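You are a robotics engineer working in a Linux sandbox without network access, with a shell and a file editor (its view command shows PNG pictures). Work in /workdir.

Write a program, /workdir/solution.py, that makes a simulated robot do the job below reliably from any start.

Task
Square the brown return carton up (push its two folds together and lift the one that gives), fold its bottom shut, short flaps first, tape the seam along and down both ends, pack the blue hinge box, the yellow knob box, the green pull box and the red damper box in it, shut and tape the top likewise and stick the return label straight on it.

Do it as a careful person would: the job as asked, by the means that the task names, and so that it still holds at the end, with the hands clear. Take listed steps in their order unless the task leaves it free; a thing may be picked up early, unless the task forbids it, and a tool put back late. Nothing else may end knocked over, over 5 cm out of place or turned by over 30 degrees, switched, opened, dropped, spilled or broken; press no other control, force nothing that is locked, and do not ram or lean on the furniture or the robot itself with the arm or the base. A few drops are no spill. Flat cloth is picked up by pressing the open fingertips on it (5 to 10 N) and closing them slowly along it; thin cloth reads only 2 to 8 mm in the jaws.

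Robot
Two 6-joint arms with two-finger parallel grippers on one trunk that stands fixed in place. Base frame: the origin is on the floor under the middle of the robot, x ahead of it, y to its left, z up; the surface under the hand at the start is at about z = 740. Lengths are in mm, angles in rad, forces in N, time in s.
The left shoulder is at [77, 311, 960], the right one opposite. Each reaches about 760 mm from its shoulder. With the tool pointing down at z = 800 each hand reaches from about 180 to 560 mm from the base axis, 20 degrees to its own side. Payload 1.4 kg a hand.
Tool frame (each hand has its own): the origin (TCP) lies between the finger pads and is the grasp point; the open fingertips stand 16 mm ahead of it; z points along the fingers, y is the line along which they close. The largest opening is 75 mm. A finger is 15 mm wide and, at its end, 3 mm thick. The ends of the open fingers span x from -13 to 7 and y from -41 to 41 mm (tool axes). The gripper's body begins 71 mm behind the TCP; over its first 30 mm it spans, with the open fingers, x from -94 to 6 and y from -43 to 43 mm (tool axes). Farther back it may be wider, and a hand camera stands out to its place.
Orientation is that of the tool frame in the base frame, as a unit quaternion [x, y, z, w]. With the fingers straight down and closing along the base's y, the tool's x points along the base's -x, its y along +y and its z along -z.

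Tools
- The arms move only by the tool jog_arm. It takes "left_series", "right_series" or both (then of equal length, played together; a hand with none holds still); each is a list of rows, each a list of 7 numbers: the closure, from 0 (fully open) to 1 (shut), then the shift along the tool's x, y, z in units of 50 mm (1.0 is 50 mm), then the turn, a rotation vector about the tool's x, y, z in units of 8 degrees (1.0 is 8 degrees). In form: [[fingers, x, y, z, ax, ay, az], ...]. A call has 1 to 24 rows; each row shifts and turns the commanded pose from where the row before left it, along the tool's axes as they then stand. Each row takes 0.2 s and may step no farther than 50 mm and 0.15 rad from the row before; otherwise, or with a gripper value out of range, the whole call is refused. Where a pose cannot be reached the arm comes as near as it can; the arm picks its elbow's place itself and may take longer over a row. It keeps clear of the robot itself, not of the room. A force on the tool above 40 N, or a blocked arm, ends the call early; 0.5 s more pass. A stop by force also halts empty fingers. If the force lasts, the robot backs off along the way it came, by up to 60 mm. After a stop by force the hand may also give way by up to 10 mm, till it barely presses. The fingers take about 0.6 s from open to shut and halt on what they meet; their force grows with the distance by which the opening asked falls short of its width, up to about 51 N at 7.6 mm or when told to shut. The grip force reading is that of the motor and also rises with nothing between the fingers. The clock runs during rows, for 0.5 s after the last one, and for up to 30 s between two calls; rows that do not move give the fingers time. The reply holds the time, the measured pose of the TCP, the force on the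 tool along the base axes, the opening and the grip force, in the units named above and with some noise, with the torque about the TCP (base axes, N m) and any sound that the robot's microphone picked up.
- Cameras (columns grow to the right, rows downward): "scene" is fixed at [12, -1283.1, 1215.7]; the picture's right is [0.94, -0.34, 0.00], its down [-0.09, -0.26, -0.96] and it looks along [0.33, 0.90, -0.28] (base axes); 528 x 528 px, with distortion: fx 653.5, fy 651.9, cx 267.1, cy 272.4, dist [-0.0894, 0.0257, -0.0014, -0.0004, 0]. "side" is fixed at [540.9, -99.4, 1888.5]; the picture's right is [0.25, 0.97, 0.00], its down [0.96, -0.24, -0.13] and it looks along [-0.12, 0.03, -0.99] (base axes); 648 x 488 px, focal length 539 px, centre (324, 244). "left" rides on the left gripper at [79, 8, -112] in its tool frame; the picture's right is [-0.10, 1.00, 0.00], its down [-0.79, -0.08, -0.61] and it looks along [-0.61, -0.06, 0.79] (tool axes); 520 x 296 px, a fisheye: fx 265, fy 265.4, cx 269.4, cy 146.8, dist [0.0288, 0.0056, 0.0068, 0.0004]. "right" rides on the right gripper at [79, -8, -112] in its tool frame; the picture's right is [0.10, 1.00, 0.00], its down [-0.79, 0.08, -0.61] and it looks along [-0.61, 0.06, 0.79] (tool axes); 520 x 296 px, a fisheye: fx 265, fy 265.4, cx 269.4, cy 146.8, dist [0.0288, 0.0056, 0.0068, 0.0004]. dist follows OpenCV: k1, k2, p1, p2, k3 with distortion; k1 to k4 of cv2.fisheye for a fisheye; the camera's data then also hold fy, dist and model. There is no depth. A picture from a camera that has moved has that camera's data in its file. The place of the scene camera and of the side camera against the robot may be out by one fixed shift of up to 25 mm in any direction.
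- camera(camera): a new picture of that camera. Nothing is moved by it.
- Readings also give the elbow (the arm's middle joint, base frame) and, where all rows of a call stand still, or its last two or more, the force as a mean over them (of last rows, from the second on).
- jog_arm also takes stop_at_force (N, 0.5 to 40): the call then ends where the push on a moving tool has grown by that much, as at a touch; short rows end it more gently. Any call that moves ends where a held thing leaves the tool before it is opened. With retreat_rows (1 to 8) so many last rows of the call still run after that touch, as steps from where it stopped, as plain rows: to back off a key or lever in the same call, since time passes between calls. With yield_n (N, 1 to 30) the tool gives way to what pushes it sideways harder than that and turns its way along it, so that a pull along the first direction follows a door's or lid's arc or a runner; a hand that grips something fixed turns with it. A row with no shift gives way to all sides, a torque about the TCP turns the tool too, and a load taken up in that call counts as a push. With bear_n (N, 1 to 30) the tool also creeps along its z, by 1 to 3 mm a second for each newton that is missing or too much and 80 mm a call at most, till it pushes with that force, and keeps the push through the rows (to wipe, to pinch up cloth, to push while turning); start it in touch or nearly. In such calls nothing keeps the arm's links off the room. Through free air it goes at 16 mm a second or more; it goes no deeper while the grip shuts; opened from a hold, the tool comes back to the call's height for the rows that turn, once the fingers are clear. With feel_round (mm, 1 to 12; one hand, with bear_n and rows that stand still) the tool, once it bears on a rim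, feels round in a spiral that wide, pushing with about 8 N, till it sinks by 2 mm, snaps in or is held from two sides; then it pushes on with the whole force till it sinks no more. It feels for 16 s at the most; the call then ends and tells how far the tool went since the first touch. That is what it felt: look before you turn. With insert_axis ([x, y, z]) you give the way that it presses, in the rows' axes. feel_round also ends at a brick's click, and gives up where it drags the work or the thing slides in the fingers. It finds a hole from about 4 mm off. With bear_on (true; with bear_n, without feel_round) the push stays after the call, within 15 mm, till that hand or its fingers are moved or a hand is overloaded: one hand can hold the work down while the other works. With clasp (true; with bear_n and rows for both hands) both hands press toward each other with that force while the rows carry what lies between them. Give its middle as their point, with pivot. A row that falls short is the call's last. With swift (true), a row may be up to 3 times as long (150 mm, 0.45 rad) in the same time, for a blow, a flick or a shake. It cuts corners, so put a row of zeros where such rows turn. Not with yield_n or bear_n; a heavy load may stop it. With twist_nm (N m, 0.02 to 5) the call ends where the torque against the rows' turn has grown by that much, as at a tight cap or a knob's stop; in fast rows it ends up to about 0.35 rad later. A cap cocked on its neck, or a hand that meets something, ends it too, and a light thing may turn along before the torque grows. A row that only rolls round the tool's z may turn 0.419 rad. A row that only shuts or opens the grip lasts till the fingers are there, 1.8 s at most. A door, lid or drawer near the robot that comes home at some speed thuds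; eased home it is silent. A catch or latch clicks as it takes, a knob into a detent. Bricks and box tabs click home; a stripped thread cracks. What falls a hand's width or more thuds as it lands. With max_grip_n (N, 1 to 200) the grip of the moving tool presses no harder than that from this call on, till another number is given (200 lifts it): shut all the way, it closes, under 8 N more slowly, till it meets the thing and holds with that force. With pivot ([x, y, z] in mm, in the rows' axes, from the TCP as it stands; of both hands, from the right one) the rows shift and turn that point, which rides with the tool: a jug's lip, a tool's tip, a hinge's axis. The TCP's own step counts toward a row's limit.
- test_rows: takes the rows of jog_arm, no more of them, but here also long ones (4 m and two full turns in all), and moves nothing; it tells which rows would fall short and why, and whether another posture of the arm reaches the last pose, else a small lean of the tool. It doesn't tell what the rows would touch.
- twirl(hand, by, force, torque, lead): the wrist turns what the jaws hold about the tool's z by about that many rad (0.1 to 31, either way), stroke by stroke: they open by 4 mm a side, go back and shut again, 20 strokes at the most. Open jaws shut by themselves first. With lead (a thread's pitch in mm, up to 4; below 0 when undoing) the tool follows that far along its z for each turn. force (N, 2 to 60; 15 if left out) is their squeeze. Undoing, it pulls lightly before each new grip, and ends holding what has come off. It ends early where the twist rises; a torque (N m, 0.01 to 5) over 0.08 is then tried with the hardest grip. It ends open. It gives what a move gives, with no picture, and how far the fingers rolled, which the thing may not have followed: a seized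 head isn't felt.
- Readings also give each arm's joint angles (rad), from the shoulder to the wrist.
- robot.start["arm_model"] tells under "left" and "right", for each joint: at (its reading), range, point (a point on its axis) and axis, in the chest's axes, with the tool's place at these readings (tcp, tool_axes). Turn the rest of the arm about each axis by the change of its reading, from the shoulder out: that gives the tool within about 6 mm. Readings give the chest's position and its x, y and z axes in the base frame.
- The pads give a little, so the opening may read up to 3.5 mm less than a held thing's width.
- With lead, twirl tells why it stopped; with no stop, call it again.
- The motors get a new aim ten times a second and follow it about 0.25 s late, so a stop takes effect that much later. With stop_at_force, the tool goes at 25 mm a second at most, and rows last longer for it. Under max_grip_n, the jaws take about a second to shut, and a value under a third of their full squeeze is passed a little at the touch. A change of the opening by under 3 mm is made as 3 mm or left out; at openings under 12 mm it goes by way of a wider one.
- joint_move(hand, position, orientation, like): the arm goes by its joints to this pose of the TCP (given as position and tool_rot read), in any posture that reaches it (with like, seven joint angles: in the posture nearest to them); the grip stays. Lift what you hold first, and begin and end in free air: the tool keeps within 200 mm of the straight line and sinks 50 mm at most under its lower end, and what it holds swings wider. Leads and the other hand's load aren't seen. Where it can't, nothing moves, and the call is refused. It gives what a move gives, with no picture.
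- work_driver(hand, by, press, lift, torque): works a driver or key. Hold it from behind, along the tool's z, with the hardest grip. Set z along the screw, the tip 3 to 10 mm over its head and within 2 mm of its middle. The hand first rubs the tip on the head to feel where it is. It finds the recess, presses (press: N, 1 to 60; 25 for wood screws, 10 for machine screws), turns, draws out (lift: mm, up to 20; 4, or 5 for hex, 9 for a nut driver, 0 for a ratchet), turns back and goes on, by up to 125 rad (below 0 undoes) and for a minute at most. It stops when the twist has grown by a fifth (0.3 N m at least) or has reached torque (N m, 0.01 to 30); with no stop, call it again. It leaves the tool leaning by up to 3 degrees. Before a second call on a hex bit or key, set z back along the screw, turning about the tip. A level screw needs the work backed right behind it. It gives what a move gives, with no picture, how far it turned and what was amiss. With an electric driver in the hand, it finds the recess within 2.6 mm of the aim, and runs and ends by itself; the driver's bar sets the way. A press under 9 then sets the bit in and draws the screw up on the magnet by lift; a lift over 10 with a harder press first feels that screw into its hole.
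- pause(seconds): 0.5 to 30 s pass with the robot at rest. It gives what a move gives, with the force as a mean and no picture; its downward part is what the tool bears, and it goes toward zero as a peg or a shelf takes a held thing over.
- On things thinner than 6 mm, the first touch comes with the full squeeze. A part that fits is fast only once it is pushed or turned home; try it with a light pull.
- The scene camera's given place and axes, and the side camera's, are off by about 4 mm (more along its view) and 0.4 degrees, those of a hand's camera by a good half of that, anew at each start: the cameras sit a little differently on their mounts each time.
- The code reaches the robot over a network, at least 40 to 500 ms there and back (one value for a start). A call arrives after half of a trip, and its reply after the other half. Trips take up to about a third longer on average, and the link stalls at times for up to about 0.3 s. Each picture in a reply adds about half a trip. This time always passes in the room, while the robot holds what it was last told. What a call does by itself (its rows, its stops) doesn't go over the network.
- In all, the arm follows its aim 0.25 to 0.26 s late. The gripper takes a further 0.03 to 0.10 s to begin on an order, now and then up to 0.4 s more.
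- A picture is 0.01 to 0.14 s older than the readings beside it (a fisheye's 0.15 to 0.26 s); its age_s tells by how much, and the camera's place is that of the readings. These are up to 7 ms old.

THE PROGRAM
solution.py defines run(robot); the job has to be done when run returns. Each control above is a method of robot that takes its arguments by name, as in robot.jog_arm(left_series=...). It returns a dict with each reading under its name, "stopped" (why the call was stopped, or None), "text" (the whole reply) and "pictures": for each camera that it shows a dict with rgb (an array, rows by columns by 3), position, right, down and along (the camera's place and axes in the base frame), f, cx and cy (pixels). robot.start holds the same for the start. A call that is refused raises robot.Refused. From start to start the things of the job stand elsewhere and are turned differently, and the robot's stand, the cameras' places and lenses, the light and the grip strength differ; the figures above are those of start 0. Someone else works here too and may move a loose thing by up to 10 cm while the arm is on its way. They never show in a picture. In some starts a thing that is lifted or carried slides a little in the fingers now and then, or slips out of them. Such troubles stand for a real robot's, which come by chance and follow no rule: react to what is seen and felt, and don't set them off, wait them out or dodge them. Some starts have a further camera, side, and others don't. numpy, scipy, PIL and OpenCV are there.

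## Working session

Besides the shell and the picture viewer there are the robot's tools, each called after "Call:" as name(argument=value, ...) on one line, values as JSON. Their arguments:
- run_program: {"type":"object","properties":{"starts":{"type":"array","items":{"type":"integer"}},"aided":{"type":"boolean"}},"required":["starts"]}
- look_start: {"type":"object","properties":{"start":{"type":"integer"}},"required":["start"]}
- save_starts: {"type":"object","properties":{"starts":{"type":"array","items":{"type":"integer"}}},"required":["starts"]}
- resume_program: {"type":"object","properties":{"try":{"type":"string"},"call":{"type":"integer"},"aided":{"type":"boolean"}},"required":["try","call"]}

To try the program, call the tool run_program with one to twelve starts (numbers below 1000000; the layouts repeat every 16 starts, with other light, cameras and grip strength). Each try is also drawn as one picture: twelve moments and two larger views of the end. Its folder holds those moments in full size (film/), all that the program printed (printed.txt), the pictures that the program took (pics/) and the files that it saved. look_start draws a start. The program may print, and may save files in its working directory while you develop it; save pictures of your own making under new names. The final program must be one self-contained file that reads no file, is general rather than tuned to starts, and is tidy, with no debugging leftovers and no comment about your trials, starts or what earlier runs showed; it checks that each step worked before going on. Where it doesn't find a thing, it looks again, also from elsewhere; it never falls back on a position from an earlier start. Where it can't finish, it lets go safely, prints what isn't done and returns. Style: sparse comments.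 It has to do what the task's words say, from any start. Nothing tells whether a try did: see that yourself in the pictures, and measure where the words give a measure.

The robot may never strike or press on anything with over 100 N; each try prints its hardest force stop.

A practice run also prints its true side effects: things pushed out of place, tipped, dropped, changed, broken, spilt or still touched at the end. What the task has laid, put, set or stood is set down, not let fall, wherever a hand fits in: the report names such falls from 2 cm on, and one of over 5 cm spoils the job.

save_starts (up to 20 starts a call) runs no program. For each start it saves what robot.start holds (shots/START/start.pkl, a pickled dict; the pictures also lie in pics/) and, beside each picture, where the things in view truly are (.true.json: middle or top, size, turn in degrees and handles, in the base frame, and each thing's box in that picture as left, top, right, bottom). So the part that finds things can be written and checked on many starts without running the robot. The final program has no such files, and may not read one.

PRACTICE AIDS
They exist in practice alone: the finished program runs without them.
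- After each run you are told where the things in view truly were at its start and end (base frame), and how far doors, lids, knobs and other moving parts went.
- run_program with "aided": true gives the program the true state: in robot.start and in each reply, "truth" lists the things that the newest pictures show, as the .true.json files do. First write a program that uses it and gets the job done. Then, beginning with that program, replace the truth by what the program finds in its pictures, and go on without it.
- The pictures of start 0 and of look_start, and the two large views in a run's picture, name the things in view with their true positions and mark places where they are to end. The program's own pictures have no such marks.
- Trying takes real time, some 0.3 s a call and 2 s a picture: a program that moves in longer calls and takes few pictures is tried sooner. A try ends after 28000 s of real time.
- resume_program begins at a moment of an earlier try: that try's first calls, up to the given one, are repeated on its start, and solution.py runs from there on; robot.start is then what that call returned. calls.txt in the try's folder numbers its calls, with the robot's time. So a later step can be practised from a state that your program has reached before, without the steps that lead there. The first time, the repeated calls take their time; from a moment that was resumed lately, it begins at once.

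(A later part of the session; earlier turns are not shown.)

```bash
cd /workdir; python3 -c "
import json,pickle,numpy as np
for i in range(16):
    s=pickle.load(open(f'shots/{i}/start.pkl','rb')); P=s['pictures']
    T={}
    for c in ['scene','side','left','right']:
        for t in json.load(open(f'shots/{i}/pics/000_{c}.true.json'))['things']: T[t['name']]=t
    print('==',i,s['chest position'],'side',P['side']['position'].round(),round(P['side']['f']),P['side'].get('dist'),P['side']['rgb'].shape,'scene',P['scene']['position'].round(), P['left']['f'],P['left']['rgb'].shape)
    o=''
    for n,t in T.items():
        if 'flap' in n: continue
        n=n.replace('brown return ','')
        if 'size' in t: o+=' | %s %s %s %s'%(n.split()[0] if 'carton' not in n else n[:9],[int(x) for x in t.get('centre',t.get('top'))],[int(x) for x in t['size']] if i<3 or 'carton' in n or 'label' in n else '',int(t['yaw']))
    print(o.replace(', ',' '))
"

```

```text
== 0 [0.1, 0.1, 960.0] side [ 541.  -99. 1888.] 539 None (488, 648, 3) scene [   12. -1283.  1216.] 265.0 (296, 520, 3)
 | carton [417 -74 742] [220 101 4] -14 | blue [365 320 759] [100 55 38] 141 | carton in [406 -117 818] [208 138] -14 | yellow [632 295 759] [75 50 38] -140 | green [611 143 755] [125 40 30] -161 | red [434 185 754] [70 45 28] -39 | return [471 -536 815] [76 114 0] -78 | red [468 -315 769] [307 125 58] -12
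== 1 [-0.1, 0.1, 960.0] side [ 249.  250. 1876.] 548 None (488, 648, 3) scene [  -69. -1131.  1217.] 265.0 (296, 520, 3)
 | carton [509 154 742] [220 101 4] -93 | blue [502 345 759] [100 55 38] 64 | carton in [464 156 818] [208 138] -93 | yellow [750 413 759] [75 50 38] 97 | green [523 512 755] [125 40 30] -48 | red [682 186 754] [70 45 28] 134 | return [572 -398 815] [76 114 0] -61
== 2 [0.0, -0.1, 960.0] side [ 214.  232. 1877.] 599 None (488, 648, 3) scene [   90. -1140.  1317.] 265.0 (296, 520, 3)
 | carton [481 154 742] [220 101 4] -81 | blue [693 468 759] [100 55 38] -124 | carton in [437 148 818] [208 138] -81 | yellow [566 566 759] [75 50 38] 174 | green [677 343 755] [125 40 30] -7 | red [432 487 754] [70 45 28] 161 | return [706 -369 815] [76 114 0] -103
== 3 [0.1, -0.1, 960.1] side [ 341.  201. 1849.] 563 None (488, 648, 3) scene [  21.  938. 1076.] 265.0 (296, 520, 3)
 | carton [490 210 742] [220 101 4] -90 | blue [374 375 759]  23 | carton in [445 210 818] [208 138] -90 | yellow [459 564 759]  80 | green [540 372 755]  -173 | red [612 566 754]  46 | return [575 -305 815] [76 114 0] -90 | red [524 -156 769]  10
== 4 [0.1, -0.0, 960.1] side [ 113.  338. 1815.] 651 None (488, 648, 3) scene [   9.  979. 1120.] 265.0 (296, 520, 3)
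 | carton [378 206 742] [220 101 4] -94 | blue [480 389 759]  -168 | carton in [334 209 818] [208 138] -94 | yellow [427 554 759]  103 | green [358 419 755]  -71 | red [560 535 754]  -128 | return [431 -327 815] [76 114 0] -81 | red [481 -124 769]  8
== 5 [-0.1, -0.1, 960.0] side [ 194.  375. 1850.] 580 None (488, 648, 3) scene [  71. -844. 1066.] 265.0 (296, 520, 3)
 | carton [468 136 742] [220 101 4] -88 | blue [472 442 759]  97 | carton in [423 134 818] [208 138] -88 | yellow [338 335 759]  26 | green [653 244 755]  67 | red [328 497 754]  -33 | return [412 -404 815] [76 114 0] -74 | red [519 -200 769]  5
== 6 [-0.1, -0.0, 959.8] side [  34.  180. 2144.] 670 None (488, 648, 3) scene [ -41.  834. 1190.] 265.0 (296, 520, 3)
 | carton [421 267 742] [220 101 4] -86 | blue [695 253 759]  -84 | carton in [377 264 818] [208 138] -86 | yellow [387 462 759]  8 | green [488 476 755]  85 | red [632 503 754]  7 | return [472 -346 815] [76 114 0] -71 | red [545 -106 769]  20
== 7 [0.1, 0.1, 960.1] side [ 612.  159. 1832.] 508 None (488, 648, 3) scene [   2. -904. 1097.] 265.0 (296, 520, 3)
 | carton [379 83 742] [220 101 4] -79 | blue [249 327 759]  -96 | carton in [335 74 818] [208 138] -79 | yellow [352 354 759]  -150 | green [617 332 755]  133 | red [488 337 754]  -85 | return [504 -416 815] [76 114 0] -109
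== 8 [0.1, 0.3, 960.0] side [ -23.   44. 1845.] 670 None (488, 648, 3) scene [ -103. -1248.  1291.] 265.0 (296, 520, 3)
 | carton [334 90 742] [220 101 4] -95 | blue [233 290 759]  31 | carton in [289 93 818] [208 138] -95 | yellow [366 355 759]  124 | green [541 288 755]  21 | red [639 393 754]  -53 | return [466 -446 815] [76 114 0] -100
== 9 [0.2, 0.1, 960.0] side [ 278.  129. 1869.] 508 None (488, 648, 3) scene [ 244. -815. 1092.] 265.0 (296, 520, 3)
 | carton [465 133 742] [220 101 4] -2 | blue [600 519 759]  -106 | carton in [464 88 818] [208 138] -2 | yellow [451 505 759]  176 | green [532 364 755]  -153 | red [316 469 754]  -67 | return [445 -322 815] [76 114 0] -108 | red [539 -117 769]  12 | label [470 -330 777] [120 118 75] -108
== 10 [-0.1, -0.1, 960.1] side [  51.  123. 1817.] 593 None (488, 648, 3) scene [-188. 1138. 1200.] 265.0 (296, 520, 3)
 | carton [416 11 742] [220 101 4] -95 | blue [383 306 759]  113 | carton in [371 15 818] [208 138] -95 | yellow [424 434 759]  30 | green [517 305 755]  124 | red [265 289 754]  118 | return [461 -487 815] [76 114 0] -78 | label [486 -481 777] [120 118 75] -78 | red [470 -325 769]  0
== 11 [0.0, -0.0, 960.0] side [  61.  109. 1850.] 579 None (488, 648, 3) scene [-119.  878. 1293.] 265.0 (296, 520, 3)
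 | carton [375 206 742] [220 101 4] -87 | blue [298 419 759]  133 | carton in [331 203 818] [208 138] -87 | yellow [240 539 759]  -160 | green [542 427 755]  2 | red [452 587 754]  148 | return [508 -347 815] [76 114 0] -61 | red [405 -160 769]  7
== 12 [-0.1, -0.1, 959.9] side [ 326.  -63. 1830.] 541 None (488, 648, 3) scene [  61. 1160. 1326.] 265.0 (296, 520, 3)
 | carton [430 133 742] [220 101 4] -94 | blue [457 318 759]  5 | carton in [386 137 818] [208 138] -94 | yellow [555 435 759]  135 | green [685 58 755]  -119 | red [673 280 754]  -76 | return [547 -405 815] [76 114 0] -90 | red [545 -205 769]  24
== 13 [-0.0, 0.1, 960.1] side [ 169.   81. 1891.] 575 None (488, 648, 3) scene [  56. -878. 1065.] 265.0 (296, 520, 3)
 | carton [371 115 742] [220 101 4] -94 | blue [349 321 759]  55 | carton in [326 119 818] [208 138] -94 | yellow [324 516 759]  -161 | green [555 361 755]  11 | red [472 525 754]  67 | return [551 -436 815] [76 114 0] -65 | red [502 -266 769]  -4 | label [575 -425 777] [120 118 75] -65
== 14 [0.1, 0.1, 959.9] side [ 363.  -82. 1823.] 583 None (488, 648, 3) scene [-281.  945. 1158.] 265.0 (296, 520, 3)
 | carton [460 101 742] [220 101 4] -102 | blue [371 365 759]  -2 | carton in [416 110 818] [208 138] -102 | yellow [491 294 759]  118 | green [617 329 755]  -30 | red [679 219 754]  100 | return [680 -436 815] [76 114 0] -89 | red [517 -265 769]  4
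== 15 [-0.0, -0.1, 959.9] side [ 277.  268. 1829.] 593 None (488, 648, 3) scene [ -98.  839. 1150.] 265.0 (296, 520, 3)
 | carton [440 160 742] [220 101 4] -90 | blue [363 513 759]  -101 | carton in [395 160 818] [208 138] -90 | yellow [456 558 759]  101 | green [642 350 755]  -172 | red [511 418 754]  86 | return [525 -355 815] [76 114 0] -90 | red [474 -206 769]  10
```

```bash
cd /workdir
cat > solution.py <<'E'
import numpy as np, pickle, time, os
from scipy.spatial.transform import Rotation as Rot
def run(robot):
    print(os.getcwd(), os.listdir('.'), [a for a in dir(robot) if not a.startswith('_')])
    s=robot.start
    print(list(s.keys()))
    def show(r,h='right'):
        print(r['clock'],r[h+'_position'],r[h+'_tool_rot'],r[h+'_wrist_force'],r[h+'_opening'],r['stopped'],list(r['pictures']))
    t=time.time()
    r=robot.jog_arm(right_series=[[0,0,0,0,0,0,0]]); print(r['text']); show(r); print(time.time()-t)
    for k in range(3):
        r=robot.jog_arm(right_series=[[0,0,0,0,0,0,0]]); show(r)
    for k in range(3):
        r=robot.jog_arm(right_series=[[0,0,-.5,0,0,0,0]]*4); show(r)
        r=robot.jog_arm(right_series=[[0,0,.5,0,0,0,0]]*4); show(r)
    for k in range(3):
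        r=robot.jog_arm(right_series=[[0,0,0,.5,0,0,0]]*4); show(r)
        r=robot.jog_arm(right_series=[[0,0,0,-.5,0,0,0]]*4); show(r)
    for k in range(6):
        r=robot.jog_arm(right_series=[[0,0,0,.04,0,0,0]]); show(r)
    print(time.time()-t)
    r=robot.test_rows(right_series=[[0,-8,0,0,0,0,0]]); print(r)
    r=robot.pause(seconds=1); print(r['text'])
    r=robot.camera(camera='right'); print(r['text'], r.keys()); print(time.time()-t)
    r=robot.joint_move(hand='right',position=[330,-330,900],orientation=[0,1,0,0]); print(r['text']); show(r)
    r=robot.camera(camera='right')
    r=robot.jog_arm(right_series=[[1,0,0,0,0,0,0]]); show(r)
    r=robot.camera(camera='right')
    print(time.time()-t)
E
```

```text
(no output)
```

Call:
run_program(starts=[1], aided=true)

```text
start 1: the program ran to its end; ended at 28 s after 29 calls; force stops 0; side effects: none; picture: runs/002_start1/film.png
truly, at the start (base frame, mm): brown return carton middle [509.0, 154.0, 742.0], turned -93.0 degrees; blue hinge box middle [502.0, 345.0, 759.0], turned 64.0 degrees; brown return carton inside top [464.0, 156.0, 818.0], turned -93.0 degrees; yellow knob box middle [750.0, 413.0, 759.0], turned 97.0 degrees; green pull box middle [523.0, 512.0, 755.0], turned -48.0 degrees; red damper box middle [682.0, 186.0, 754.0], turned 134.0 degrees; return label middle [572.0, -398.0, 815.0], turned -61.0 degrees; brown return carton back bottom flap middle [413.0, 9.0, 751.0], turned to 0.0 degrees (shut 90.0, open 0.0); brown return carton right bottom flap middle [416.0, -27.0, 744.0], turned to -0.0 degrees (shut 90.0, open 0.0); brown return carton back wall middle [502.0, 5.0, 751.0], turned to 178.0 degrees (shut 90.0, open 0.0); brown return carton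 right wall middle [501.0, -31.0, 744.0], turned to 2.0 degrees (shut 90.0, open 0.0); brown return carton front bottom flap middle [420.0, 158.0, 742.0], turned to 0.0 degrees (shut 90.0, open 0.0); brown return carton left bottom flap middle [425.0, 193.0, 748.0], turned to 0.0 degrees (shut 90.0, open 0.0); brown return carton right top flap middle [585.0, -34.0, 744.0], turned to -0.0 degrees (shut 90.0, open 0.0); brown return carton back top flap middle [591.0, 1.0, 751.0], turned to 0.0 degrees (shut 90.0, open 0.0); brown return carton left wall middle [510.0, 189.0, 748.0], turned to 2.0 degrees (shut 90.0, open 0.0)
truly, at the end (base frame, mm): brown return carton middle [509.0, 154.0, 742.0], turned -93.0 degrees; blue hinge box middle [502.0, 345.0, 759.0], turned 64.0 degrees; brown return carton inside top [464.0, 156.0, 818.0], turned -93.0 degrees; yellow knob box middle [750.0, 413.0, 759.0], turned 97.0 degrees; green pull box middle [523.0, 512.0, 755.0], turned -48.0 degrees; red damper box middle [682.0, 186.0, 754.0], turned 134.0 degrees; return label middle [572.0, -398.0, 815.0], turned -61.0 degrees; label feeder middle [595.0, -386.0, 777.0], turned -61.0 degrees; red tape gun middle [567.0, -196.0, 769.0], turned 2.0 degrees; brown return carton right bottom flap middle [416.0, -27.0, 744.0], turned to -0.0 degrees (shut 90.0, open 0.0); brown return carton right wall middle [501.0, -31.0, 744.0], turned to 2.0 degrees (shut 90.0, open 0.0); brown return carton back bottom flap middle [413.0, 9.0, 751.0], turned to 0.0 degrees (shut 90.0, open 0.0); brown return carton back wall middle [502.0, 5.0, 751.0], turned to 178.0 degrees (shut 90.0, open 0.0); brown return carton right top flap middle [585.0, -34.0, 744.0], turned to -0.0 degrees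 (shut 90.0, open 0.0); brown return carton back top flap middle [591.0, 1.0, 751.0], turned to 0.0 degrees (shut 90.0, open 0.0)
truly, parts that move: brown return carton back bottom flap turns from 90 (shut) to 0 (open) degrees: 0 at the start, 0 to 0 on the way, 0 at the end; brown return carton right bottom flap turns from 90 (shut) to 0 (open) degrees: -0 at the start, -0 to -0 on the way, -0 at the end; brown return carton back wall turns from 90 (shut) to 0 (open) degrees: 178 at the start, 178 to 178 on the way, 178 at the end; brown return carton right wall turns from 90 (shut) to 0 (open) degrees: 2 at the start, 2 to 2 on the way, 2 at the end; brown return carton front bottom flap turns from 90 (shut) to 0 (open) degrees: 0 at the start, 0 to 0 on the way, 0 at the end; brown return carton left bottom flap turns from 90 (shut) to 0 (open) degrees: 0 at the start, 0 to 0 on the way, 0 at the end; brown return carton right top flap turns from 90 (shut) to 0 (open) degrees: -0 at the start, -0 to -0 on the way, -0 at the end; brown return carton back top flap turns from 90 (shut) to 0 (open) degrees: 0 at the start, 0 to 0 on the way, 0 at the end
, 192.0, 748.0], 'now': 0.0, 'shut_open': [90.0, 0.0]}, {'name': 'brown return carton right top flap', 'centre': [585.0, -34.0, 744.0], 'handles': [[615.0, -35.0, 744.0]], 'moves': 'turns', 'axis': [-0.04, -1.0, 0.03], 'pivot': [547.0, -32.0, 744.0], 'now': -0.0, 'shut_open': [90.0, 0.0]}, {'name': 'brown return carton back top flap', 'centre': [591.0, 1.0, 751.0], 'handles': [[621.0, -1.0, 751.0]], 'moves': 'turns', 'axis': [0.04, 1.0, 0.0], 'pivot': [553.0, 2.0, 751.0], 'now': 0.0, 'shut_open': [90.0, 0.0]}, {'name': 'brown return carton left wall', 'centre': [510.0, 189.0, 748.0], 'moves': 'turns', 'axis': [-1.0,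 0.04, 0.0], 'pivot': [507.0, 115.0, 749.0], 'now': 2.0, 'shut_open': [90.0, 0.0]}], 'pictures': {}}
clock: 25.5
left_position: [241.2, 598.6, 956.8]
left_tool_rot: [-0.002, 1.0, 0.01, -0.002]
left_wrist_force: [-0.1, 0.0, 1.1]
left_mean force: [-0.06, 0.15, -0.1]
left_torque: [-0.01, 0.01, -0.02]
left_opening: 75.0
left_gripper_force: 0.1
left_joint angles: [-0.918, 0.384, 0.0, 1.459, 1.285, 1.585, -0.915]
left_elbow: [132.0, 393.9, 1205.1]
right_position: [268.8, -47.5, 968.6]
right_tool_rot: [-0.006, 1.0, -0.01, -0.005]
right_wrist_force: [1.5, 0.9, 1.1]
right_mean force: [1.06, 1.01, 0.7]
right_torque: [-0.03, 0.05, -0.01]
right_opening: 75.0
right_gripper_force: 0.1
right_joint angles: [0.789, 0.351, 0.0, 1.459, 1.354, 1.58, 0.777]
right_elbow: [137.8, -221.0, 1208.1]
chest position: [-0.1, 0.1, 960.0]
chest axes: [[1.0, 0.0, 0.0], [0.0, 1.0, 0.0], [0.0, 0.0, 1.0]]
taken dict_keys(['stopped', 'text', 'taken', 'truth', 'pictures'])
16.398629188537598
clock: 26.9
left_position: [241.4, 598.5, 956.8]
left_tool_rot: [-0.002, 1.0, 0.01, -0.002]
left_wrist_force: [0.5, 0.0, -0.3]
left_torque: [0.03, 0.0, 0.02]
left_opening: 75.0
left_gripper_force: 0.1
left_joint angles: [-0.918, 0.382, 0.0, 1.459, 1.285, 1.585, -0.915]
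left_elbow: [132.0, 393.9, 1205.1]
right_position: [331.6, -331.0, 899.2]
right_tool_rot: [0.004, 1.0, -0.006, -0.003]
right_wrist_force: [2.3, 0.3, 0.0]
right_torque: [-0.02, 0.02, -0.03]
right_opening: 75.0
right_gripper_force: 0.1
right_joint angles: [-0.093, 0.225, 0.0, 1.901, 1.023, 1.583, -0.084]
right_elbow: [139.0, -306.9, 1216.9]
chest position: [-0.1, 0.1, 960.0]
chest axes: [[1.0, -0.0001, 0.0], [0.0001, 1.0, 0.0], [0.0, 0.0, 1.0]]
26.9 [331.6, -331.0, 899.2] [0.004, 1.0, -0.006, -0.003] [2.3, 0.3, 0.0] 75.0 None []
28.1 [330.3, -330.3, 898.5] [0.005, 1.0, -0.003, -0.004] [1.0, -0.3, 0.1] 0.0 None []
19.421141147613525
```

Call:
save_starts(starts=[16,17,18,19,20,21,22,23,24,25,26,27,28,29,30,31,1000,5001,77777,900003])

```text
shots/16: start.pkl, pics/000_scene.true.json, pics/000_right.true.json, pics/000_left.true.json, pics/000_side.true.json
shots/17: start.pkl, pics/000_scene.true.json, pics/000_right.true.json, pics/000_left.true.json, pics/000_side.true.json
shots/18: start.pkl, pics/000_scene.true.json, pics/000_right.true.json, pics/000_left.true.json, pics/000_side.true.json
shots/19: start.pkl, pics/000_scene.true.json, pics/000_right.true.json, pics/000_left.true.json, pics/000_side.true.json
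shots/20: start.pkl, pics/000_scene.true.json, pics/000_right.true.json, pics/000_left.true.json, pics/000_side.true.json
shots/21: start.pkl, pics/000_scene.true.json, pics/000_right.true.json, pics/000_left.true.json, pics/000_side.true.json
shots/22: start.pkl, pics/000_scene.true.json, pics/000_right.true.json, pics/000_left.true.json, pics/000_side.true.json
shots/23: start.pkl, pics/000_scene.true.json, pics/000_right.true.json, pics/000_left.true.json, pics/000_side.true.json
shots/24: start.pkl, pics/000_scene.true.json, pics/000_right.true.json, pics/000_left.true.json, pics/000_side.true.json
shots/25: start.pkl, pics/000_scene.true.json, pics/000_right.true.json, pics/000_left.true.json, pics/000_side.true.json
shots/26: start.pkl, pics/000_scene.true.json, pics/000_right.true.json, pics/000_left.true.json, pics/000_side.true.json
shots/27: start.pkl, pics/000_scene.true.json, pics/000_right.true.json, pics/000_left.true.json, pics/000_side.true.json
shots/28: start.pkl, pics/000_scene.true.json, pics/000_right.true.json, pics/000_left.true.json, pics/000_side.true.json
shots/29: start.pkl, pics/000_scene.true.json, pics/000_right.true.json, pics/000_left.true.json, pics/000_side.true.json
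shots/30: start.pkl, pics/000_scene.true.json, pics/000_right.true.json, pics/000_left.true.json, pics/000_side.true.json
shots/31: start.pkl, pics/000_scene.true.json, pics/000_right.true.json, pics/000_left.true.json, pics/000_side.true.json
shots/1000: start.pkl, pics/000_scene.true.json, pics/000_right.true.json, pics/000_left.true.json, pics/000_side.true.json
shots/5001: start.pkl, pics/000_scene.true.json, pics/000_right.true.json, pics/000_left.true.json, pics/000_side.true.json
shots/77777: start.pkl, pics/000_scene.true.json, pics/000_right.true.json, pics/000_left.true.json, pics/000_side.true.json
shots/900003: start.pkl, pics/000_scene.true.json, pics/000_right.true.json, pics/000_left.true.json, pics/000_side.true.json
```

```bash
cd /workdir; ls runs/002_start1 runs/002_start1/*/; cut -c1-420 runs/002_start1/printed.txt | head -48 | grep -v "^left_"; head -5 runs/002_start1/calls.txt | cut -c1-200; cat runs/002_start1/pics/*right.json
```

```text
runs/002_start1:
calls.txt
film
film.png
pics
printed.txt
solution.py

runs/002_start1/film/:
00_0s.png
01_6s.png
02_6s.png
03_11s.png
04_11s.png
05_17s.png
06_17s.png
07_22s.png
08_22s.png
09_28s.png
10_28s.png
11_28s.png

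runs/002_start1/pics/:
000_left.json
000_left.png
000_right.json
000_right.png
000_scene.json
000_scene.png
000_side.json
000_side.png
029_right.json
029_right.png
031_right.json
031_right.png
034_right.json
034_right.png
/workdir/runs/002_start1 ['.link', 'solution.py', 'printed.txt', 'pics'] ['Refused', 'start']
['stopped', 'text', 'clock', 'left_position', 'left_tool_rot', 'left_wrist_force', 'left_torque', 'left_opening', 'left_gripper_force', 'left_joint angles', 'left_elbow', 'right_position', 'right_tool_rot', 'right_wrist_force', 'right_torque', 'right_opening', 'right_gripper_force', 'right_joint angles', 'right_elbow', 'chest position', 'chest axes', 'truth', 'pictures', 'arm_model']
clock: 0.8
right_position: [268.2, -47.1, 982.4]
right_tool_rot: [-0.004, 1.0, -0.006, -0.001]
right_wrist_force: [0.4, -0.4, -0.8]
right_mean force: [-0.12, -0.08, 0.07]
right_torque: [0.04, 0.0, 0.0]
right_opening: 75.0
right_gripper_force: 0.0
right_joint angles: [0.791, 0.34, 0.0, 1.417, 1.395, 1.58, 0.784]
right_elbow: [136.0, -223.1, 1208.8]
right joints allow a turn about the tool's z of: [1.222, -2.967]
chest position: [-0.1, 0.1, 960.0]
chest axes: [[1.0, 0.0, 0.0], [0.0, 1.0, 0.0], [0.0, 0.0, 1.0]]
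0.8 [268.2, -47.1, 982.4] [-0.004, 1.0, -0.006, -0.001] [0.4, -0.4, -0.8] 75.0 None []
0.47484350204467773
1.5 [268.2, -47.1, 982.4] [-0.004, 1.0, -0.006, -0.001] [-0.3, -0.4, 0.2] 75.0 None []
2.3 [268.2, -47.0, 982.4] [-0.004, 1.0, -0.006, -0.001] [-0.7, 0.2, -0.6] 75.0 None []
3.0 [268.2, -47.0, 982.4] [-0.004, 1.0, -0.006, -0.001] [0.7, -0.5, 1.1] 75.0 None []
4.4 [269.7, -144.9, 982.9] [-0.003, 1.0, -0.008, -0.003] [1.4, 0.6, 0.3] 75.0 None []
5.8 [267.8, -49.2, 982.7] [-0.006, 1.0, -0.004, 0.002] [-1.2, -2.2, -1.3] 75.0 None []
7.1 [269.4, -144.6, 983.1] [-0.003, 1.0, -0.008, -0.003] [2.5, 1.7, 1.7] 75.0 None []
8.5 [267.7, -49.2, 982.7] [-0.006, 1.0, -0.004, 0.002] [-0.5, -1.5, -1.1] 75.0 None []
9.8 [269.3, -145.2, 982.6] [-0.003, 1.0, -0.008, -0.004] [1.7, 1.3, 1.1] 75.0 None []
11.2 [267.4, -49.7, 982.6] [-0.006, 1.0, -0.004, 0.002] [-2.0, -2.1, -2.1] 75.0 None []
12.6 [269.5, -47.2, 887.3] [-0.004, 1.0, -0.002, 0.004] [0.1, 0.2, 0.4] 75.0 None []
13.9 [268.3, -48.9, 976.1] [-0.006, 1.0, -0.013, -0.008] [-1.1, -0.2, -1.8] 75.0 None []
15.3 [269.5, -47.0, 887.7] [-0.004, 1.0, -0.003, 0.003] [0.3, 0.2, -0.1] 75.0 None []
16.6 [268.0, -48.5, 975.3] [-0.006, 1.0, -0.012, -0.007] [0.1, -0.3, -1.7] 75.0 None []
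18.0 [270.0, -46.3, 888.1] [-0.004, 1.0, -0.002, 0.004] [0.0, 0.0, 1.1] 75.0 None []
19.4 [269.0, -47.6, 975.9] [-0.006, 1.0, -0.013, -0.007] [-0.6, -0.1, -0.1] 75.0 None []
20.1 [269.0, -47.3, 976.1] [-0.006, 1.0, -0.012, -0.006] [0.2, 0.2, -1.5] 75.0 None []
20.9 [269.3, -47.0, 976.0] [-0.006, 1.0, -0.012, -0.006] [1.2, 1.2, 0.2] 75.0 None []
21.6 [269.2, -47.5, 974.4] [-0.006, 1.0, -0.01, -0.005] [0.7, 1.4, 0.4] 75.0 None []
22.4 [268.7, -47.5, 972.7] [-0.006, 1.0, -0.01, -0.005] [1.1, 1.1, 0.6] 75.0 None []
23.1 [269.2, -47.4, 970.9] [-0.006, 1.0, -0.009, -0.004] [1.4, 2.1, 0.3] 75.0 None []
23.9 [268.9, -47.5, 968.7] [-0.006, 1.0, -0.01, -0.005] [0.6, 1.1, 0.5] 75.0 None []
14.837692975997925
1 0.8 s jog_arm
2 1.5 s jog_arm
3 2.3 s jog_arm
4 3.0 s jog_arm
5 4.4 s jog_arm
{"position": [187.8, -52.9, 1092.1], "right": [-0.1063, 0.9942, -0.0119], "down": [0.7866, 0.0914, 0.6107], "along": [0.6082, 0.0556, -0.7918], "f": 265.0, "cx": 269.4, "cy": 146.8, "fy": 265.4, "dist": [0.0288, 0.0056, 0.0068, 0.0004], "model": "fisheye", "age_s": 0.228}{"position": [189.3, -52.8, 1079.0], "right": [-0.1102, 0.9937, -0.0201], "down": [0.7917, 0.1, 0.6027], "along": [0.6009, 0.0505, -0.7977], "f": 265.0, "cx": 269.4, "cy": 146.8, "fy": 265.4, "dist": [0.0288, 0.0056, 0.0068, 0.0004], "model": "fisheye", "age_s": 0.223}{"position": [251.7, -335.8, 1009.3], "right": [-0.0875, 0.9961, -0.0115], "down": [0.7925, 0.0765, 0.6051], "along": [0.6036, 0.0438, -0.7961], "f": 265.0, "cx": 269.4, "cy": 146.8, "fy": 265.4, "dist": [0.0288, 0.0056, 0.0068, 0.0004], "model": "fisheye", "age_s": 0.239}{"position": [250.7, -335.4, 1008.8], "right": [-0.0899, 0.996, -0.0045], "down": [0.7916, 0.0742, 0.6065], "along": [0.6044, 0.0509, -0.795], "f": 265.0, "cx": 269.4, "cy": 146.8, "fy": 265.4, "dist":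 [0.0288, 0.0056, 0.0068, 0.0004], "model": "fisheye", "age_s": 0.217}
```

```bash
cd /workdir; cat > lib.py <<'E'
import numpy as np, cv2, pickle, os, json
from scipy.spatial.transform import Rotation as Rot
np.set_printoptions(precision=1, suppress=True, linewidth=160)
A = lambda *a: np.array(a, float)
X, Y, Z = np.eye(3)
rad, deg = np.radians, np.degrees
def unit(v): return np.asarray(v, float) / np.linalg.norm(v)
def rv(v): return Rot.from_rotvec(v).as_matrix()
def turn(axis, d): return rv(unit(axis) * rad(d))
def logr(R): return Rot.from_matrix(R).as_rotvec()
DOWN = np.diag([-1., 1, -1])
def down(yaw=0, lean=0, side=0):
    """fingers down; yaw about base z; lean>0 tips the fingers away from the camera side"""
    return turn(Z, yaw) @ turn(X, side) @ turn(Y, -lean) @ DOWN
def frame(z, x):
    z = unit(z); x = unit(x - z * (z @ x)); return np.c_[x, np.cross(z, x), z]
J = [0, 1, 3, 4, 5, 6]
class Kin:
    def __init__(s, m, chest):
        s.at = np.array(m['at'])[J]; s.rng = np.array(m['range'])[J]
        s.pt = np.array(m['point'])[J] + chest; s.ax = np.array([unit(a) for a in np.array(m['axis'])[J]])
        s.p0 = np.array(m['tcp']) + chest; s.R0 = Rot.from_matrix(np.array(m['tool_axes']).T).as_matrix()
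    def chain(s, q):
        R, t, pts, axs = np.eye(3), np.zeros(3), [], []
        Rs = Rot.from_rotvec(s.ax * (np.asarray(q) - s.at)[:, None]).as_matrix()
        for i in range(6):
            pts.append(R @ s.pt[i] + t); axs.append(R @ s.ax[i])
            t = t + R @ (s.pt[i] - Rs[i] @ s.pt[i]); R = R @ Rs[i]
        return R @ s.p0 + t, R @ s.R0, np.array(pts), np.array(axs)
    def fk(s, q): return s.chain(q)[:2]
    def ik(s, p, R, q=None, n=60):
        q = (s.at if q is None else np.array(q)).copy()
        for _ in range(n):
            a, B, pts, axs = s.chain(q)
            e = np.r_[p - a, 200 * logr(R @ B.T)]
            if np.abs(e).max() < .05: break
            Jm = np.r_[np.cross(axs, a - pts).T, 200 * axs.T]
            d = np.linalg.solve(Jm.T @ Jm + 100 * np.eye(6), Jm.T @ e)
            q = np.clip(q + d * min(1, .4 / np.abs(d).max()), s.rng[:, 0], s.rng[:, 1])
        return q, np.linalg.norm(e)
def project(c, P):
    P = np.atleast_2d(P); d = (P - c['position']) @ np.array([c['right'], c['down'], c['along']]).T
    if c.get('model') == 'fisheye':
        r = np.hypot(d[:, 0], d[:, 1]) + 1e-9; t = np.arctan2(r, d[:, 2]); k = c['dist']
        u = d[:, :2] * (t * (1 + k[0]*t**2 + k[1]*t**4 + k[2]*t**6 + k[3]*t**8) / r)[:, None]
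    else:
        u = d[:, :2] / d[:, 2:]
        if 'dist' in c:
            k = c['dist']; r2 = (u**2).sum(1); x, y = u.T; g = 1 + k[0]*r2 + k[1]*r2**2 + k[4]*r2**3
            u = np.c_[x*g + 2*k[2]*x*y + k[3]*(r2 + 2*x*x), y*g + k[2]*(r2 + 2*y*y) + 2*k[3]*x*y]
    return u * [c['f'], c.get('fy', c['f'])] + [c['cx'], c['cy']]
class Bot:
    def __init__(s, robot, state=None):
        s.robot = robot; s.r = robot.start; s.n = 0; s.log = open('log.txt', 'a'); s.shots = []
        if state:
            st = [x for x in pickle.load(open(f'/workdir/runs/{state[0]}/state.pkl', 'rb')) if x['n'] <= state[1]]
            s.hist = st; st = st[-1]; s.cmd, s.g, s.n, s.s0 = st['cmd'], st['g'], state[1], pickle.load(open(f'/workdir/runs/{state[0]}/s0.pkl', 'rb'))
        else:
            s.s0 = robot.start; s.hist = []
            s.cmd = {h: s.pose(h) for h in ('left', 'right')}; s.g = dict(left=0., right=0.)
        pickle.dump(s.s0, open('s0.pkl', 'wb'))
        s.kin = {h: Kin(s.s0['arm_model'][h], np.array(s.s0['chest position'])) for h in s.cmd}
        s.T = {}; s.truth(s.s0); s.truth(s.r)
    def truth(s, r):
        for t in r.get('truth', []): s.T[t['name'].replace('brown return ', '').replace('carton ', '')] = t
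    def say(s, *a): print(*a, file=s.log, flush=True)
    def pose(s, h): return np.array(s.r[h + '_position']), Rot.from_quat(s.r[h + '_tool_rot']).as_matrix()
    def q(s, h): return np.array(s.r[h + '_joint angles'])[J]
    def done(s, r, hands=(), tag=''):
        s.n += 1; s.truth(r)
        if 'clock' in r: s.r = r
        for h in hands:
            p, R = s.pose(h)
            s.say(s.n, tag, h[0], p, 'lag', p - s.cmd[h][0], deg(logr(R @ s.cmd[h][1].T)), 'F', np.array(r[h + '_wrist_force']), 'o', r[h + '_opening'], r['stopped'] or '', r.get('sound', ''))
        extra = [l for l in r['text'].split('\n') if not l.startswith(('left', 'right', 'chest', 'clock', 'taken'))]
        if extra: s.say('   ', extra)
        s.hist.append(dict(n=s.n, cmd=dict(s.cmd), g=dict(s.g))); pickle.dump(s.hist, open('state.pkl', 'wb'))
    def play(s, paths, tag='', **kw):
        n = max(len(p) for p in paths.values())
        for a in range(0, n, 24):
            args = {}
            for h, path in paths.items():
                rows = []
                for i in range(a, min(n, a + 24)):
                    p, R, g = path[min(i, len(path) - 1)]; p0, R0 = s.cmd[h]
                    rows.append([float(g), *(R0.T @ (p - p0) / 50).tolist(), *(deg(logr(R0.T @ R)) / 8).tolist()])
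                    s.cmd[h] = (p, R); s.g[h] = g
                args[h + '_series'] = rows
            r = s.robot.jog_arm(**args, **kw)
            if r['stopped']:
                s.r = r
                for h in paths: s.cmd[h] = s.pose(h)
            s.done(r, paths, tag)
            if r['stopped']: break
        return r
    def line(s, a, b, g, v=40, w=7.5, n=None):
        dr = logr(b[1] @ a[1].T)
        n = n or int(max(1, np.ceil(np.linalg.norm(b[0] - a[0]) / v), np.ceil(deg(np.linalg.norm(dr)) / w)))
        return [(a[0] + (b[0] - a[0]) * t, rv(dr * t) @ a[1], g) for t in np.arange(1, n + 1) / n]
    def way(s, h, pts, g=None, v=40, w=7.5):
        a = s.cmd[h]; out = []; g = s.g[h] if g is None else g
        for b in pts:
            if not isinstance(b, tuple): b = (b, a[1])
            b = (np.array(b[0], float), b[1]); out += s.line(a, b, g, v, w); a = b
        q = s.q(h)
        for p, R, _ in out:
            q, e = s.kin[h].ik(p, R, q)
            if e > 1: s.say('   UNREACHABLE', h, p, round(e, 1), np.round(q * 100)); break
        return out
    def go(s, h, *pts, g=None, v=40, w=7.5, tag='', **kw): return s.play({h: s.way(h, pts, g, v, w)}, tag, **kw)
    def both(s, l, r, gl=None, gr=None, v=40, w=7.5, tag='', **kw): return s.play(dict(left=s.way('left', l, gl, v, w), right=s.way('right', r, gr, v, w)), tag, **kw)
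    def grip(s, h, g, **kw): return s.play({h: [(*s.cmd[h], g)]}, 'grip', **kw)
    def jump(s, h, p, R, **kw):
        r = s.robot.joint_move(hand=h, position=list(map(float, p)), orientation=Rot.from_matrix(R).as_quat().tolist(), **kw)
        s.cmd[h] = (np.array(p, float), R); s.done(r, [h], 'jump'); return r
    def wait(s, t): s.done(s.robot.pause(seconds=t), (), 'pause')
    def look(s, cam):
        r = s.robot.camera(camera=cam); s.done(r); c = dict(r['pictures'][cam]); c['cam'] = cam; c['n'] = s.n
        c['truth'] = r.get('truth'); c['read'] = {k: v for k, v in s.r.items() if k not in ('pictures', 'text', 'truth', 'arm_model')}
        pickle.dump(c, open(f'shot_{s.n:03d}_{cam}.pkl', 'wb')); return c
    def tell(s, *names):
        c = s.T['carton']; o = f"   carton {c['centre']} yaw {c['yaw']} tilt {c['tilt']} |"
        for n, t in sorted(s.T.items()):
            if 'now' in t and n not in ('left wall', 'back wall'): o += ' ' + ''.join(w[0] for w in n.split()[:2]) + ' %d' % t['now']
        for n in names: o += f" | {n} {s.T[n]['centre']} {s.T[n].get('yaw')} {s.T[n].get('tilt')}"
        s.say(o)
E
cat > sheet.py <<'E'
import sys,glob,cv2,pickle,numpy as np
# sheet.py run cols scale [pattern...]
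run=sorted(glob.glob(f'/workdir/runs/{sys.argv[1]}*'))[-1]; cols=int(sys.argv[2]); sc=float(sys.argv[3])
fs=[]
for p in sys.argv[4:] or ['']:
    fs+=sorted(glob.glob(f'{run}/film/{p[1:]}*.png')) if p.startswith('f') else sorted(glob.glob(f'{run}/shot_*{p}*.pkl'))
ims=[]
for f in fs:
    im=cv2.imread(f) if f.endswith('png') else pickle.load(open(f,'rb'))['rgb'][:,:,::-1].copy()
    im=cv2.resize(im,None,fx=sc,fy=sc,interpolation=cv2.INTER_CUBIC if sc>1 else cv2.INTER_AREA)
    cv2.putText(im,f.split('/')[-1].replace('shot_','')[:-4],(3,15),0,.5,(0,255,0),2); ims.append(im)
rows=[]
for i in range(0,len(ims),cols):
    r=ims[i:i+cols]; H=max(x.shape[0] for x in r)
    rows.append(np.hstack([np.pad(x,((0,H-x.shape[0]),(0,0),(0,0))) for x in r]))
W=max(r.shape[1] for r in rows)
cv2.imwrite('/workdir/v/a.png',np.vstack([np.pad(r,((0,0),(0,W-r.shape[1]),(0,0))) for r in rows]))
E
python3 - <<'E'
from lib import *
s=pickle.load(open('shots/1/start.pkl','rb'))
k=Kin(s['arm_model']['right'],np.array(s['chest position']))
print(k.fk(A(-0.093, 0.225, 1.901, 1.023, 1.583, -0.084))[0])
p,R,pts,axs=k.chain(A(0,0,np.pi/2,np.pi/2,np.pi/2,0)); print(p,R,pts,axs,sep='\n')
for lean in (0,20,45,70,90):
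    print('lean',lean)
    for z in (750,800,850,900,950,1000,1050,1100):
        ok=[r for r in range(100,800,10) if k.ik(A(60+r,-300,z),down(0,lean))[1]<1]
        print(z,(ok[0],ok[-1]) if ok else None,end='; ')
    print()
E
```

```text
[ 331.2 -331.   899.3]
[ 280.8 -299.9 1043.7]
[[-1.  0.  0.]
 [ 0.  1. -0.]
 [-0. -0. -1.]]
[[  59.9 -299.9  919.1]
 [  79.8 -299.9  960. ]
 [  79.9 -299.8 1224. ]
 [ 324.9 -299.8 1284. ]
 [ 364.4 -299.9 1210. ]
 [ 324.9 -300.  1174.7]]
[[ 0.  0.  1.]
 [ 0.  1.  0.]
 [ 0.  1.  0.]
 [ 0.  1.  0.]
 [-1.  0. -0.]
 [ 0. -0. -1.]]
lean 0
750 (100, 490); 800 (100, 480); 850 (100, 470); 900 (100, 450); 950 (100, 410); 1000 (100, 350); 1050 None; 1100 None; 
lean 20
750 (140, 570); 800 (100, 570); 850 (100, 560); 900 (100, 540); 950 (100, 520); 1000 (100, 490); 1050 (100, 440); 1100 (190, 360); 
lean 45
750 (250, 670); 800 (240, 670); 850 (140, 660); 900 (110, 650); 950 (100, 630); 1000 (100, 610); 1050 (100, 580); 1100 (100, 540); 
lean 70
750 (420, 740); 800 (370, 740); 850 (320, 740); 900 (290, 740); 950 (200, 730); 1000 (170, 720); 1050 (120, 700); 1100 (100, 670); 
lean 90
750 (590, 750); 800 (560, 760); 850 (530, 770); 900 (470, 770); 950 (340, 770); 1000 (240, 770); 1050 (220, 750); 1100 (180, 740); 
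```

```bash
cd /workdir; cat > solution.py <<'E'
import sys; sys.path.insert(0,'/workdir')
from lib import *
def run(robot):
    b=Bot(robot)
    b.go('right',(A(400,-200,950),down(0,10))); b.look('right')
    b.go('right',(A(600,-190,850),down(0,40))); b.look('right')
    b.go('right',(A(680,-200,830),down(0,55))); b.look('right')
    b.go('right',(A(560,-200,900),down(0,40)),(A(560,-100,850),down(-50,45))); b.look('right')
    b.go('right',(A(620,-130,800),down(-50,55))); b.look('right')
    b.go('right',(A(560,-130,900),down(0,40)),(A(600,-290,880),down(40,45))); b.look('right')
    b.go('right',(A(520,-420,880),down(0,35))); b.look('right')
    b.go('right',(A(450,-420,810),down(20,55))); b.look('right')
    b.go('right',(A(450,-400,900),down(20,40)),(A(650,0,930),down(10,80))); b.look('right')
    b.go('right',(A(450,0,830),down(10,50))); b.look('right')
E
```

```text
(no output)
```

Call:
run_program(starts=[1], aided=true)

```text
start 1: the program ran to its end; ended at 21 s after 20 calls; force stops 0; side effects: none; picture: runs/004_start1/film.png
truly, at the start (base frame, mm): brown return carton middle [509.0, 154.0, 742.0], turned -93.0 degrees; blue hinge box middle [502.0, 345.0, 759.0], turned 64.0 degrees; brown return carton inside top [464.0, 156.0, 818.0], turned -93.0 degrees; yellow knob box middle [750.0, 413.0, 759.0], turned 97.0 degrees; green pull box middle [523.0, 512.0, 755.0], turned -48.0 degrees; red damper box middle [682.0, 186.0, 754.0], turned 134.0 degrees; return label middle [572.0, -398.0, 815.0], turned -61.0 degrees; brown return carton back bottom flap middle [413.0, 9.0, 751.0], turned to 0.0 degrees (shut 90.0, open 0.0); brown return carton right bottom flap middle [416.0, -27.0, 744.0], turned to -0.0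 degrees (shut 90.0, open 0.0); brown return carton back wall middle [502.0, 5.0, 751.0], turned to 178.0 degrees (shut 90.0, open 0.0); brown return carton right wall middle [501.0, -31.0, 744.0], turned to 2.0 degrees (shut 90.0, open 0.0); brown return carton front bottom flap middle [420.0, 158.0, 742.0], turned to 0.0 degrees (shut 90.0, open 0.0); brown return carton left bottom flap middle [425.0, 193.0, 748.0], turned to 0.0 degrees (shut 90.0, open 0.0); brown return carton right top flap middle [585.0, -34.0, 744.0], turned to -0.0 degrees (shut 90.0, open 0.0); brown return carton back top flap middle [591.0, 1.0, 751.0], turned to 0.0 degrees (shut 90.0, open 0.0); brown return carton left wall middle [510.0, 189.0, 748.0], turned to 2.0 degrees (shut 90.0, open 0.0)
truly, at the end (base frame, mm): brown return carton middle [509.0, 154.0, 742.0], turned -93.0 degrees; blue hinge box middle [502.0, 345.0, 759.0], turned 64.0 degrees; brown return carton inside top [464.0, 156.0, 818.0], turned -93.0 degrees; yellow knob box middle [750.0, 413.0, 759.0], turned 97.0 degrees; green pull box middle [523.0, 512.0, 755.0], turned -48.0 degrees; red damper box middle [682.0, 186.0, 754.0], turned 134.0 degrees; return label middle [572.0, -398.0, 815.0], turned -61.0 degrees; brown return carton back bottom flap middle [413.0, 9.0, 751.0], turned to 0.0 degrees (shut 90.0, open 0.0); brown return carton right bottom flap middle [416.0, -27.0, 744.0], turned to -0.0 degrees (shut 90.0, open 0.0); brown return carton back wall middle [502.0, 5.0, 751.0], turned to 178.0 degrees (shut 90.0, open 0.0); brown return carton right wall middle [501.0, -31.0, 744.0], turned to 2.0 degrees (shut 90.0, open 0.0); brown return carton back top flap middle [591.0, 1.0, 751.0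], turned to 0.0 degrees (shut 90.0, open 0.0); brown return carton right top flap middle [585.0, -34.0, 744.0], turned to -0.0 degrees (shut 90.0, open 0.0); brown return carton front bottom flap middle [420.0, 158.0, 742.0], turned to 0.0 degrees (shut 90.0, open 0.0); brown return carton left bottom flap middle [425.0, 193.0, 748.0], turned to 0.0 degrees (shut 90.0, open 0.0); brown return carton left wall middle [510.0, 189.0, 748.0], turned to 2.0 degrees (shut 90.0, open 0.0)
truly, parts that move: brown return carton back bottom flap turns from 90 (shut) to 0 (open) degrees: 0 at the start, 0 to 0 on the way, 0 at the end; brown return carton right bottom flap turns from 90 (shut) to 0 (open) degrees: -0 at the start, -0 to -0 on the way, -0 at the end; brown return carton back wall turns from 90 (shut) to 0 (open) degrees: 178 at the start, 178 to 178 on the way, 178 at the end; brown return carton right wall turns from 90 (shut) to 0 (open) degrees: 2 at the start, 2 to 2 on the way, 2 at the end; brown return carton front bottom flap turns from 90 (shut) to 0 (open) degrees: 0 at the start, 0 to 0 on the way, 0 at the end; brown return carton left bottom flap turns from 90 (shut) to 0 (open) degrees: 0 at the start, 0 to 0 on the way, 0 at the end; brown return carton right top flap turns from 90 (shut) to 0 (open) degrees: -0 at the start, -0 to -0 on the way, -0 at the end; brown return carton back top flap turns from 90 (shut) to 0 (open) degrees: 0 at the start, 0 to 0 on the way, 0 at the end
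```

```bash
cd /workdir; cat runs/003*/log.txt; python3 sheet.py 003 2 1.6
```

```text
cat: 'runs/003*/log.txt': No such file or directory
Traceback (most recent call last):
  File "/workdir/sheet.py", line 3, in <module>
    run=sorted(glob.glob(f'/workdir/runs/{sys.argv[1]}*'))[-1]; cols=int(sys.argv[2]); sc=float(sys.argv[3])
        ~~~~~~~~~~~~~~~~~~~~~~~~~~~~~~~~~~~~~~~~~~~~~~~~~~^^^^
IndexError: list index out of range
```

View /workdir/v/a.png

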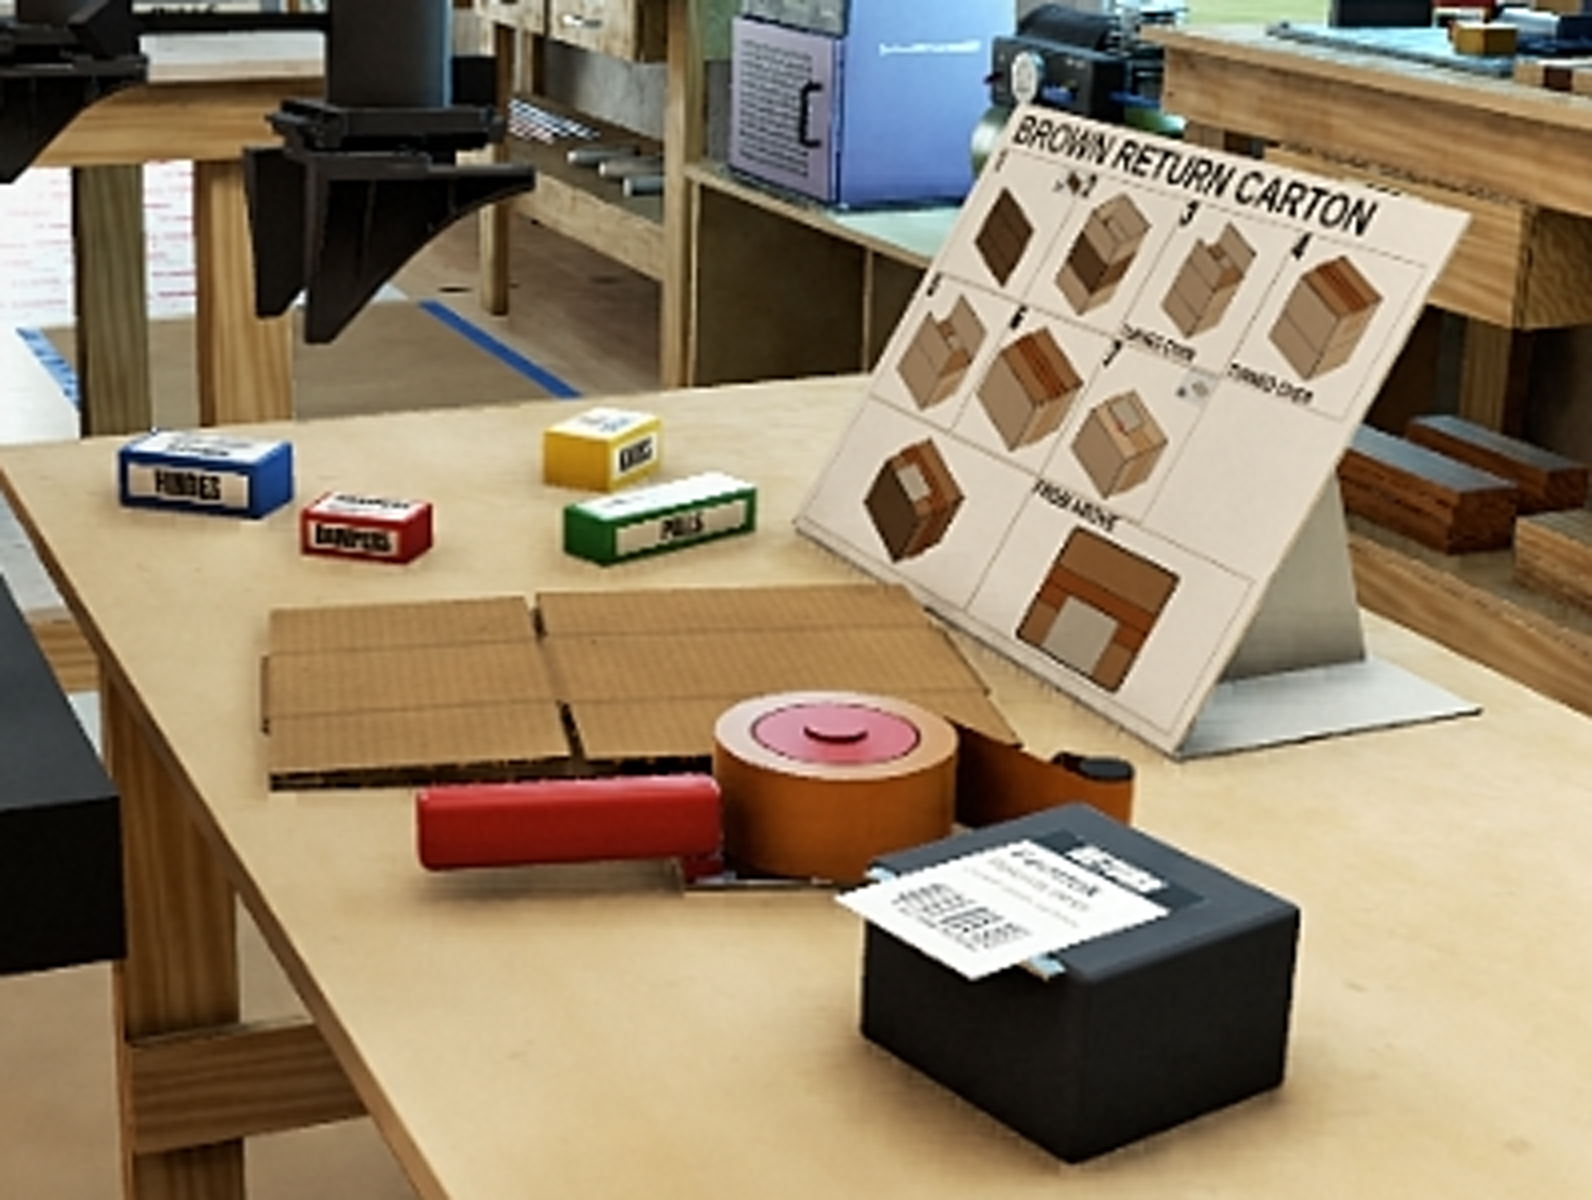

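```bash
cd /workdir; sed -i "s|run=sorted(glob.glob(f'/workdir/runs/{sys.argv\[1\]}\*'))\[-1\]|run=sorted(glob.glob('/workdir/runs/'+sys.argv[1].replace('L','')+'*'))[-1]|" sheet.py; cat > ll <<'E'
#!/bin/bash
cat $(ls -d /workdir/runs/$1* | tail -1)/log.txt | sed 's/  */ /g; s/\[ /[/g'
E
chmod +x ll; ./ll; python3 sheet.py L 2 1.6
```

```text
1 r [399.6 -199.8 954.4] lag [-0.4 0.2 4.4] [0. -0.8 -0.2] F [0. 0.2 1.2] o 75.0 
3 r [594.9 -187.4 851.9] lag [-5.1 2.6 1.9] [0.6 0.7 0.1] F [-3.3 -0.8 0.4] o 75.0 
5 r [678.2 -196.5 835.3] lag [-1.8 3.5 5.3] [0.4 0.2 0.2] F [-0.2 1.3 0.7] o 75.0 
7 r [561.5 -99. 856.4] lag [1.5 1. 6.4] [1. -0.3 0.6] F [-0.9 -0.7 0. ] o 75.0 
9 r [616.5 -127. 797.4] lag [-3.5 3. -2.6] [0.1 0.9 0.1] F [4.4 2.1 -0.1] o 75.0 
11 r [597.8 -290.2 881.8] lag [-2.2 -0.2 1.8] [-0.3 -0.1 -0.5] F [-4.2 0.4 -0.4] o 75.0 
13 r [523.7 -418.5 876.8] lag [3.7 1.5 -3.2] [-0.1 -0.1 0.8] F [1.5 -1.4 -0.2] o 75.0 
15 r [453.4 -420.6 815.6] lag [3.4 -0.6 5.6] [-0.3 -0.4 -0.4] F [0.3 -0.2 1.3] o 75.0 
17 r [647.5 -2.7 931. ] lag [-2.5 -2.7 1. ] [-0.4 0.6 0.5] F [-3.1 -3. 0.1] o 75.0 
19 r [452.4 1.5 826.7] lag [2.4 1.5 -3.3] [0. -0.1 0.3] F [2. 1.3 -2. ] o 75.0 
```

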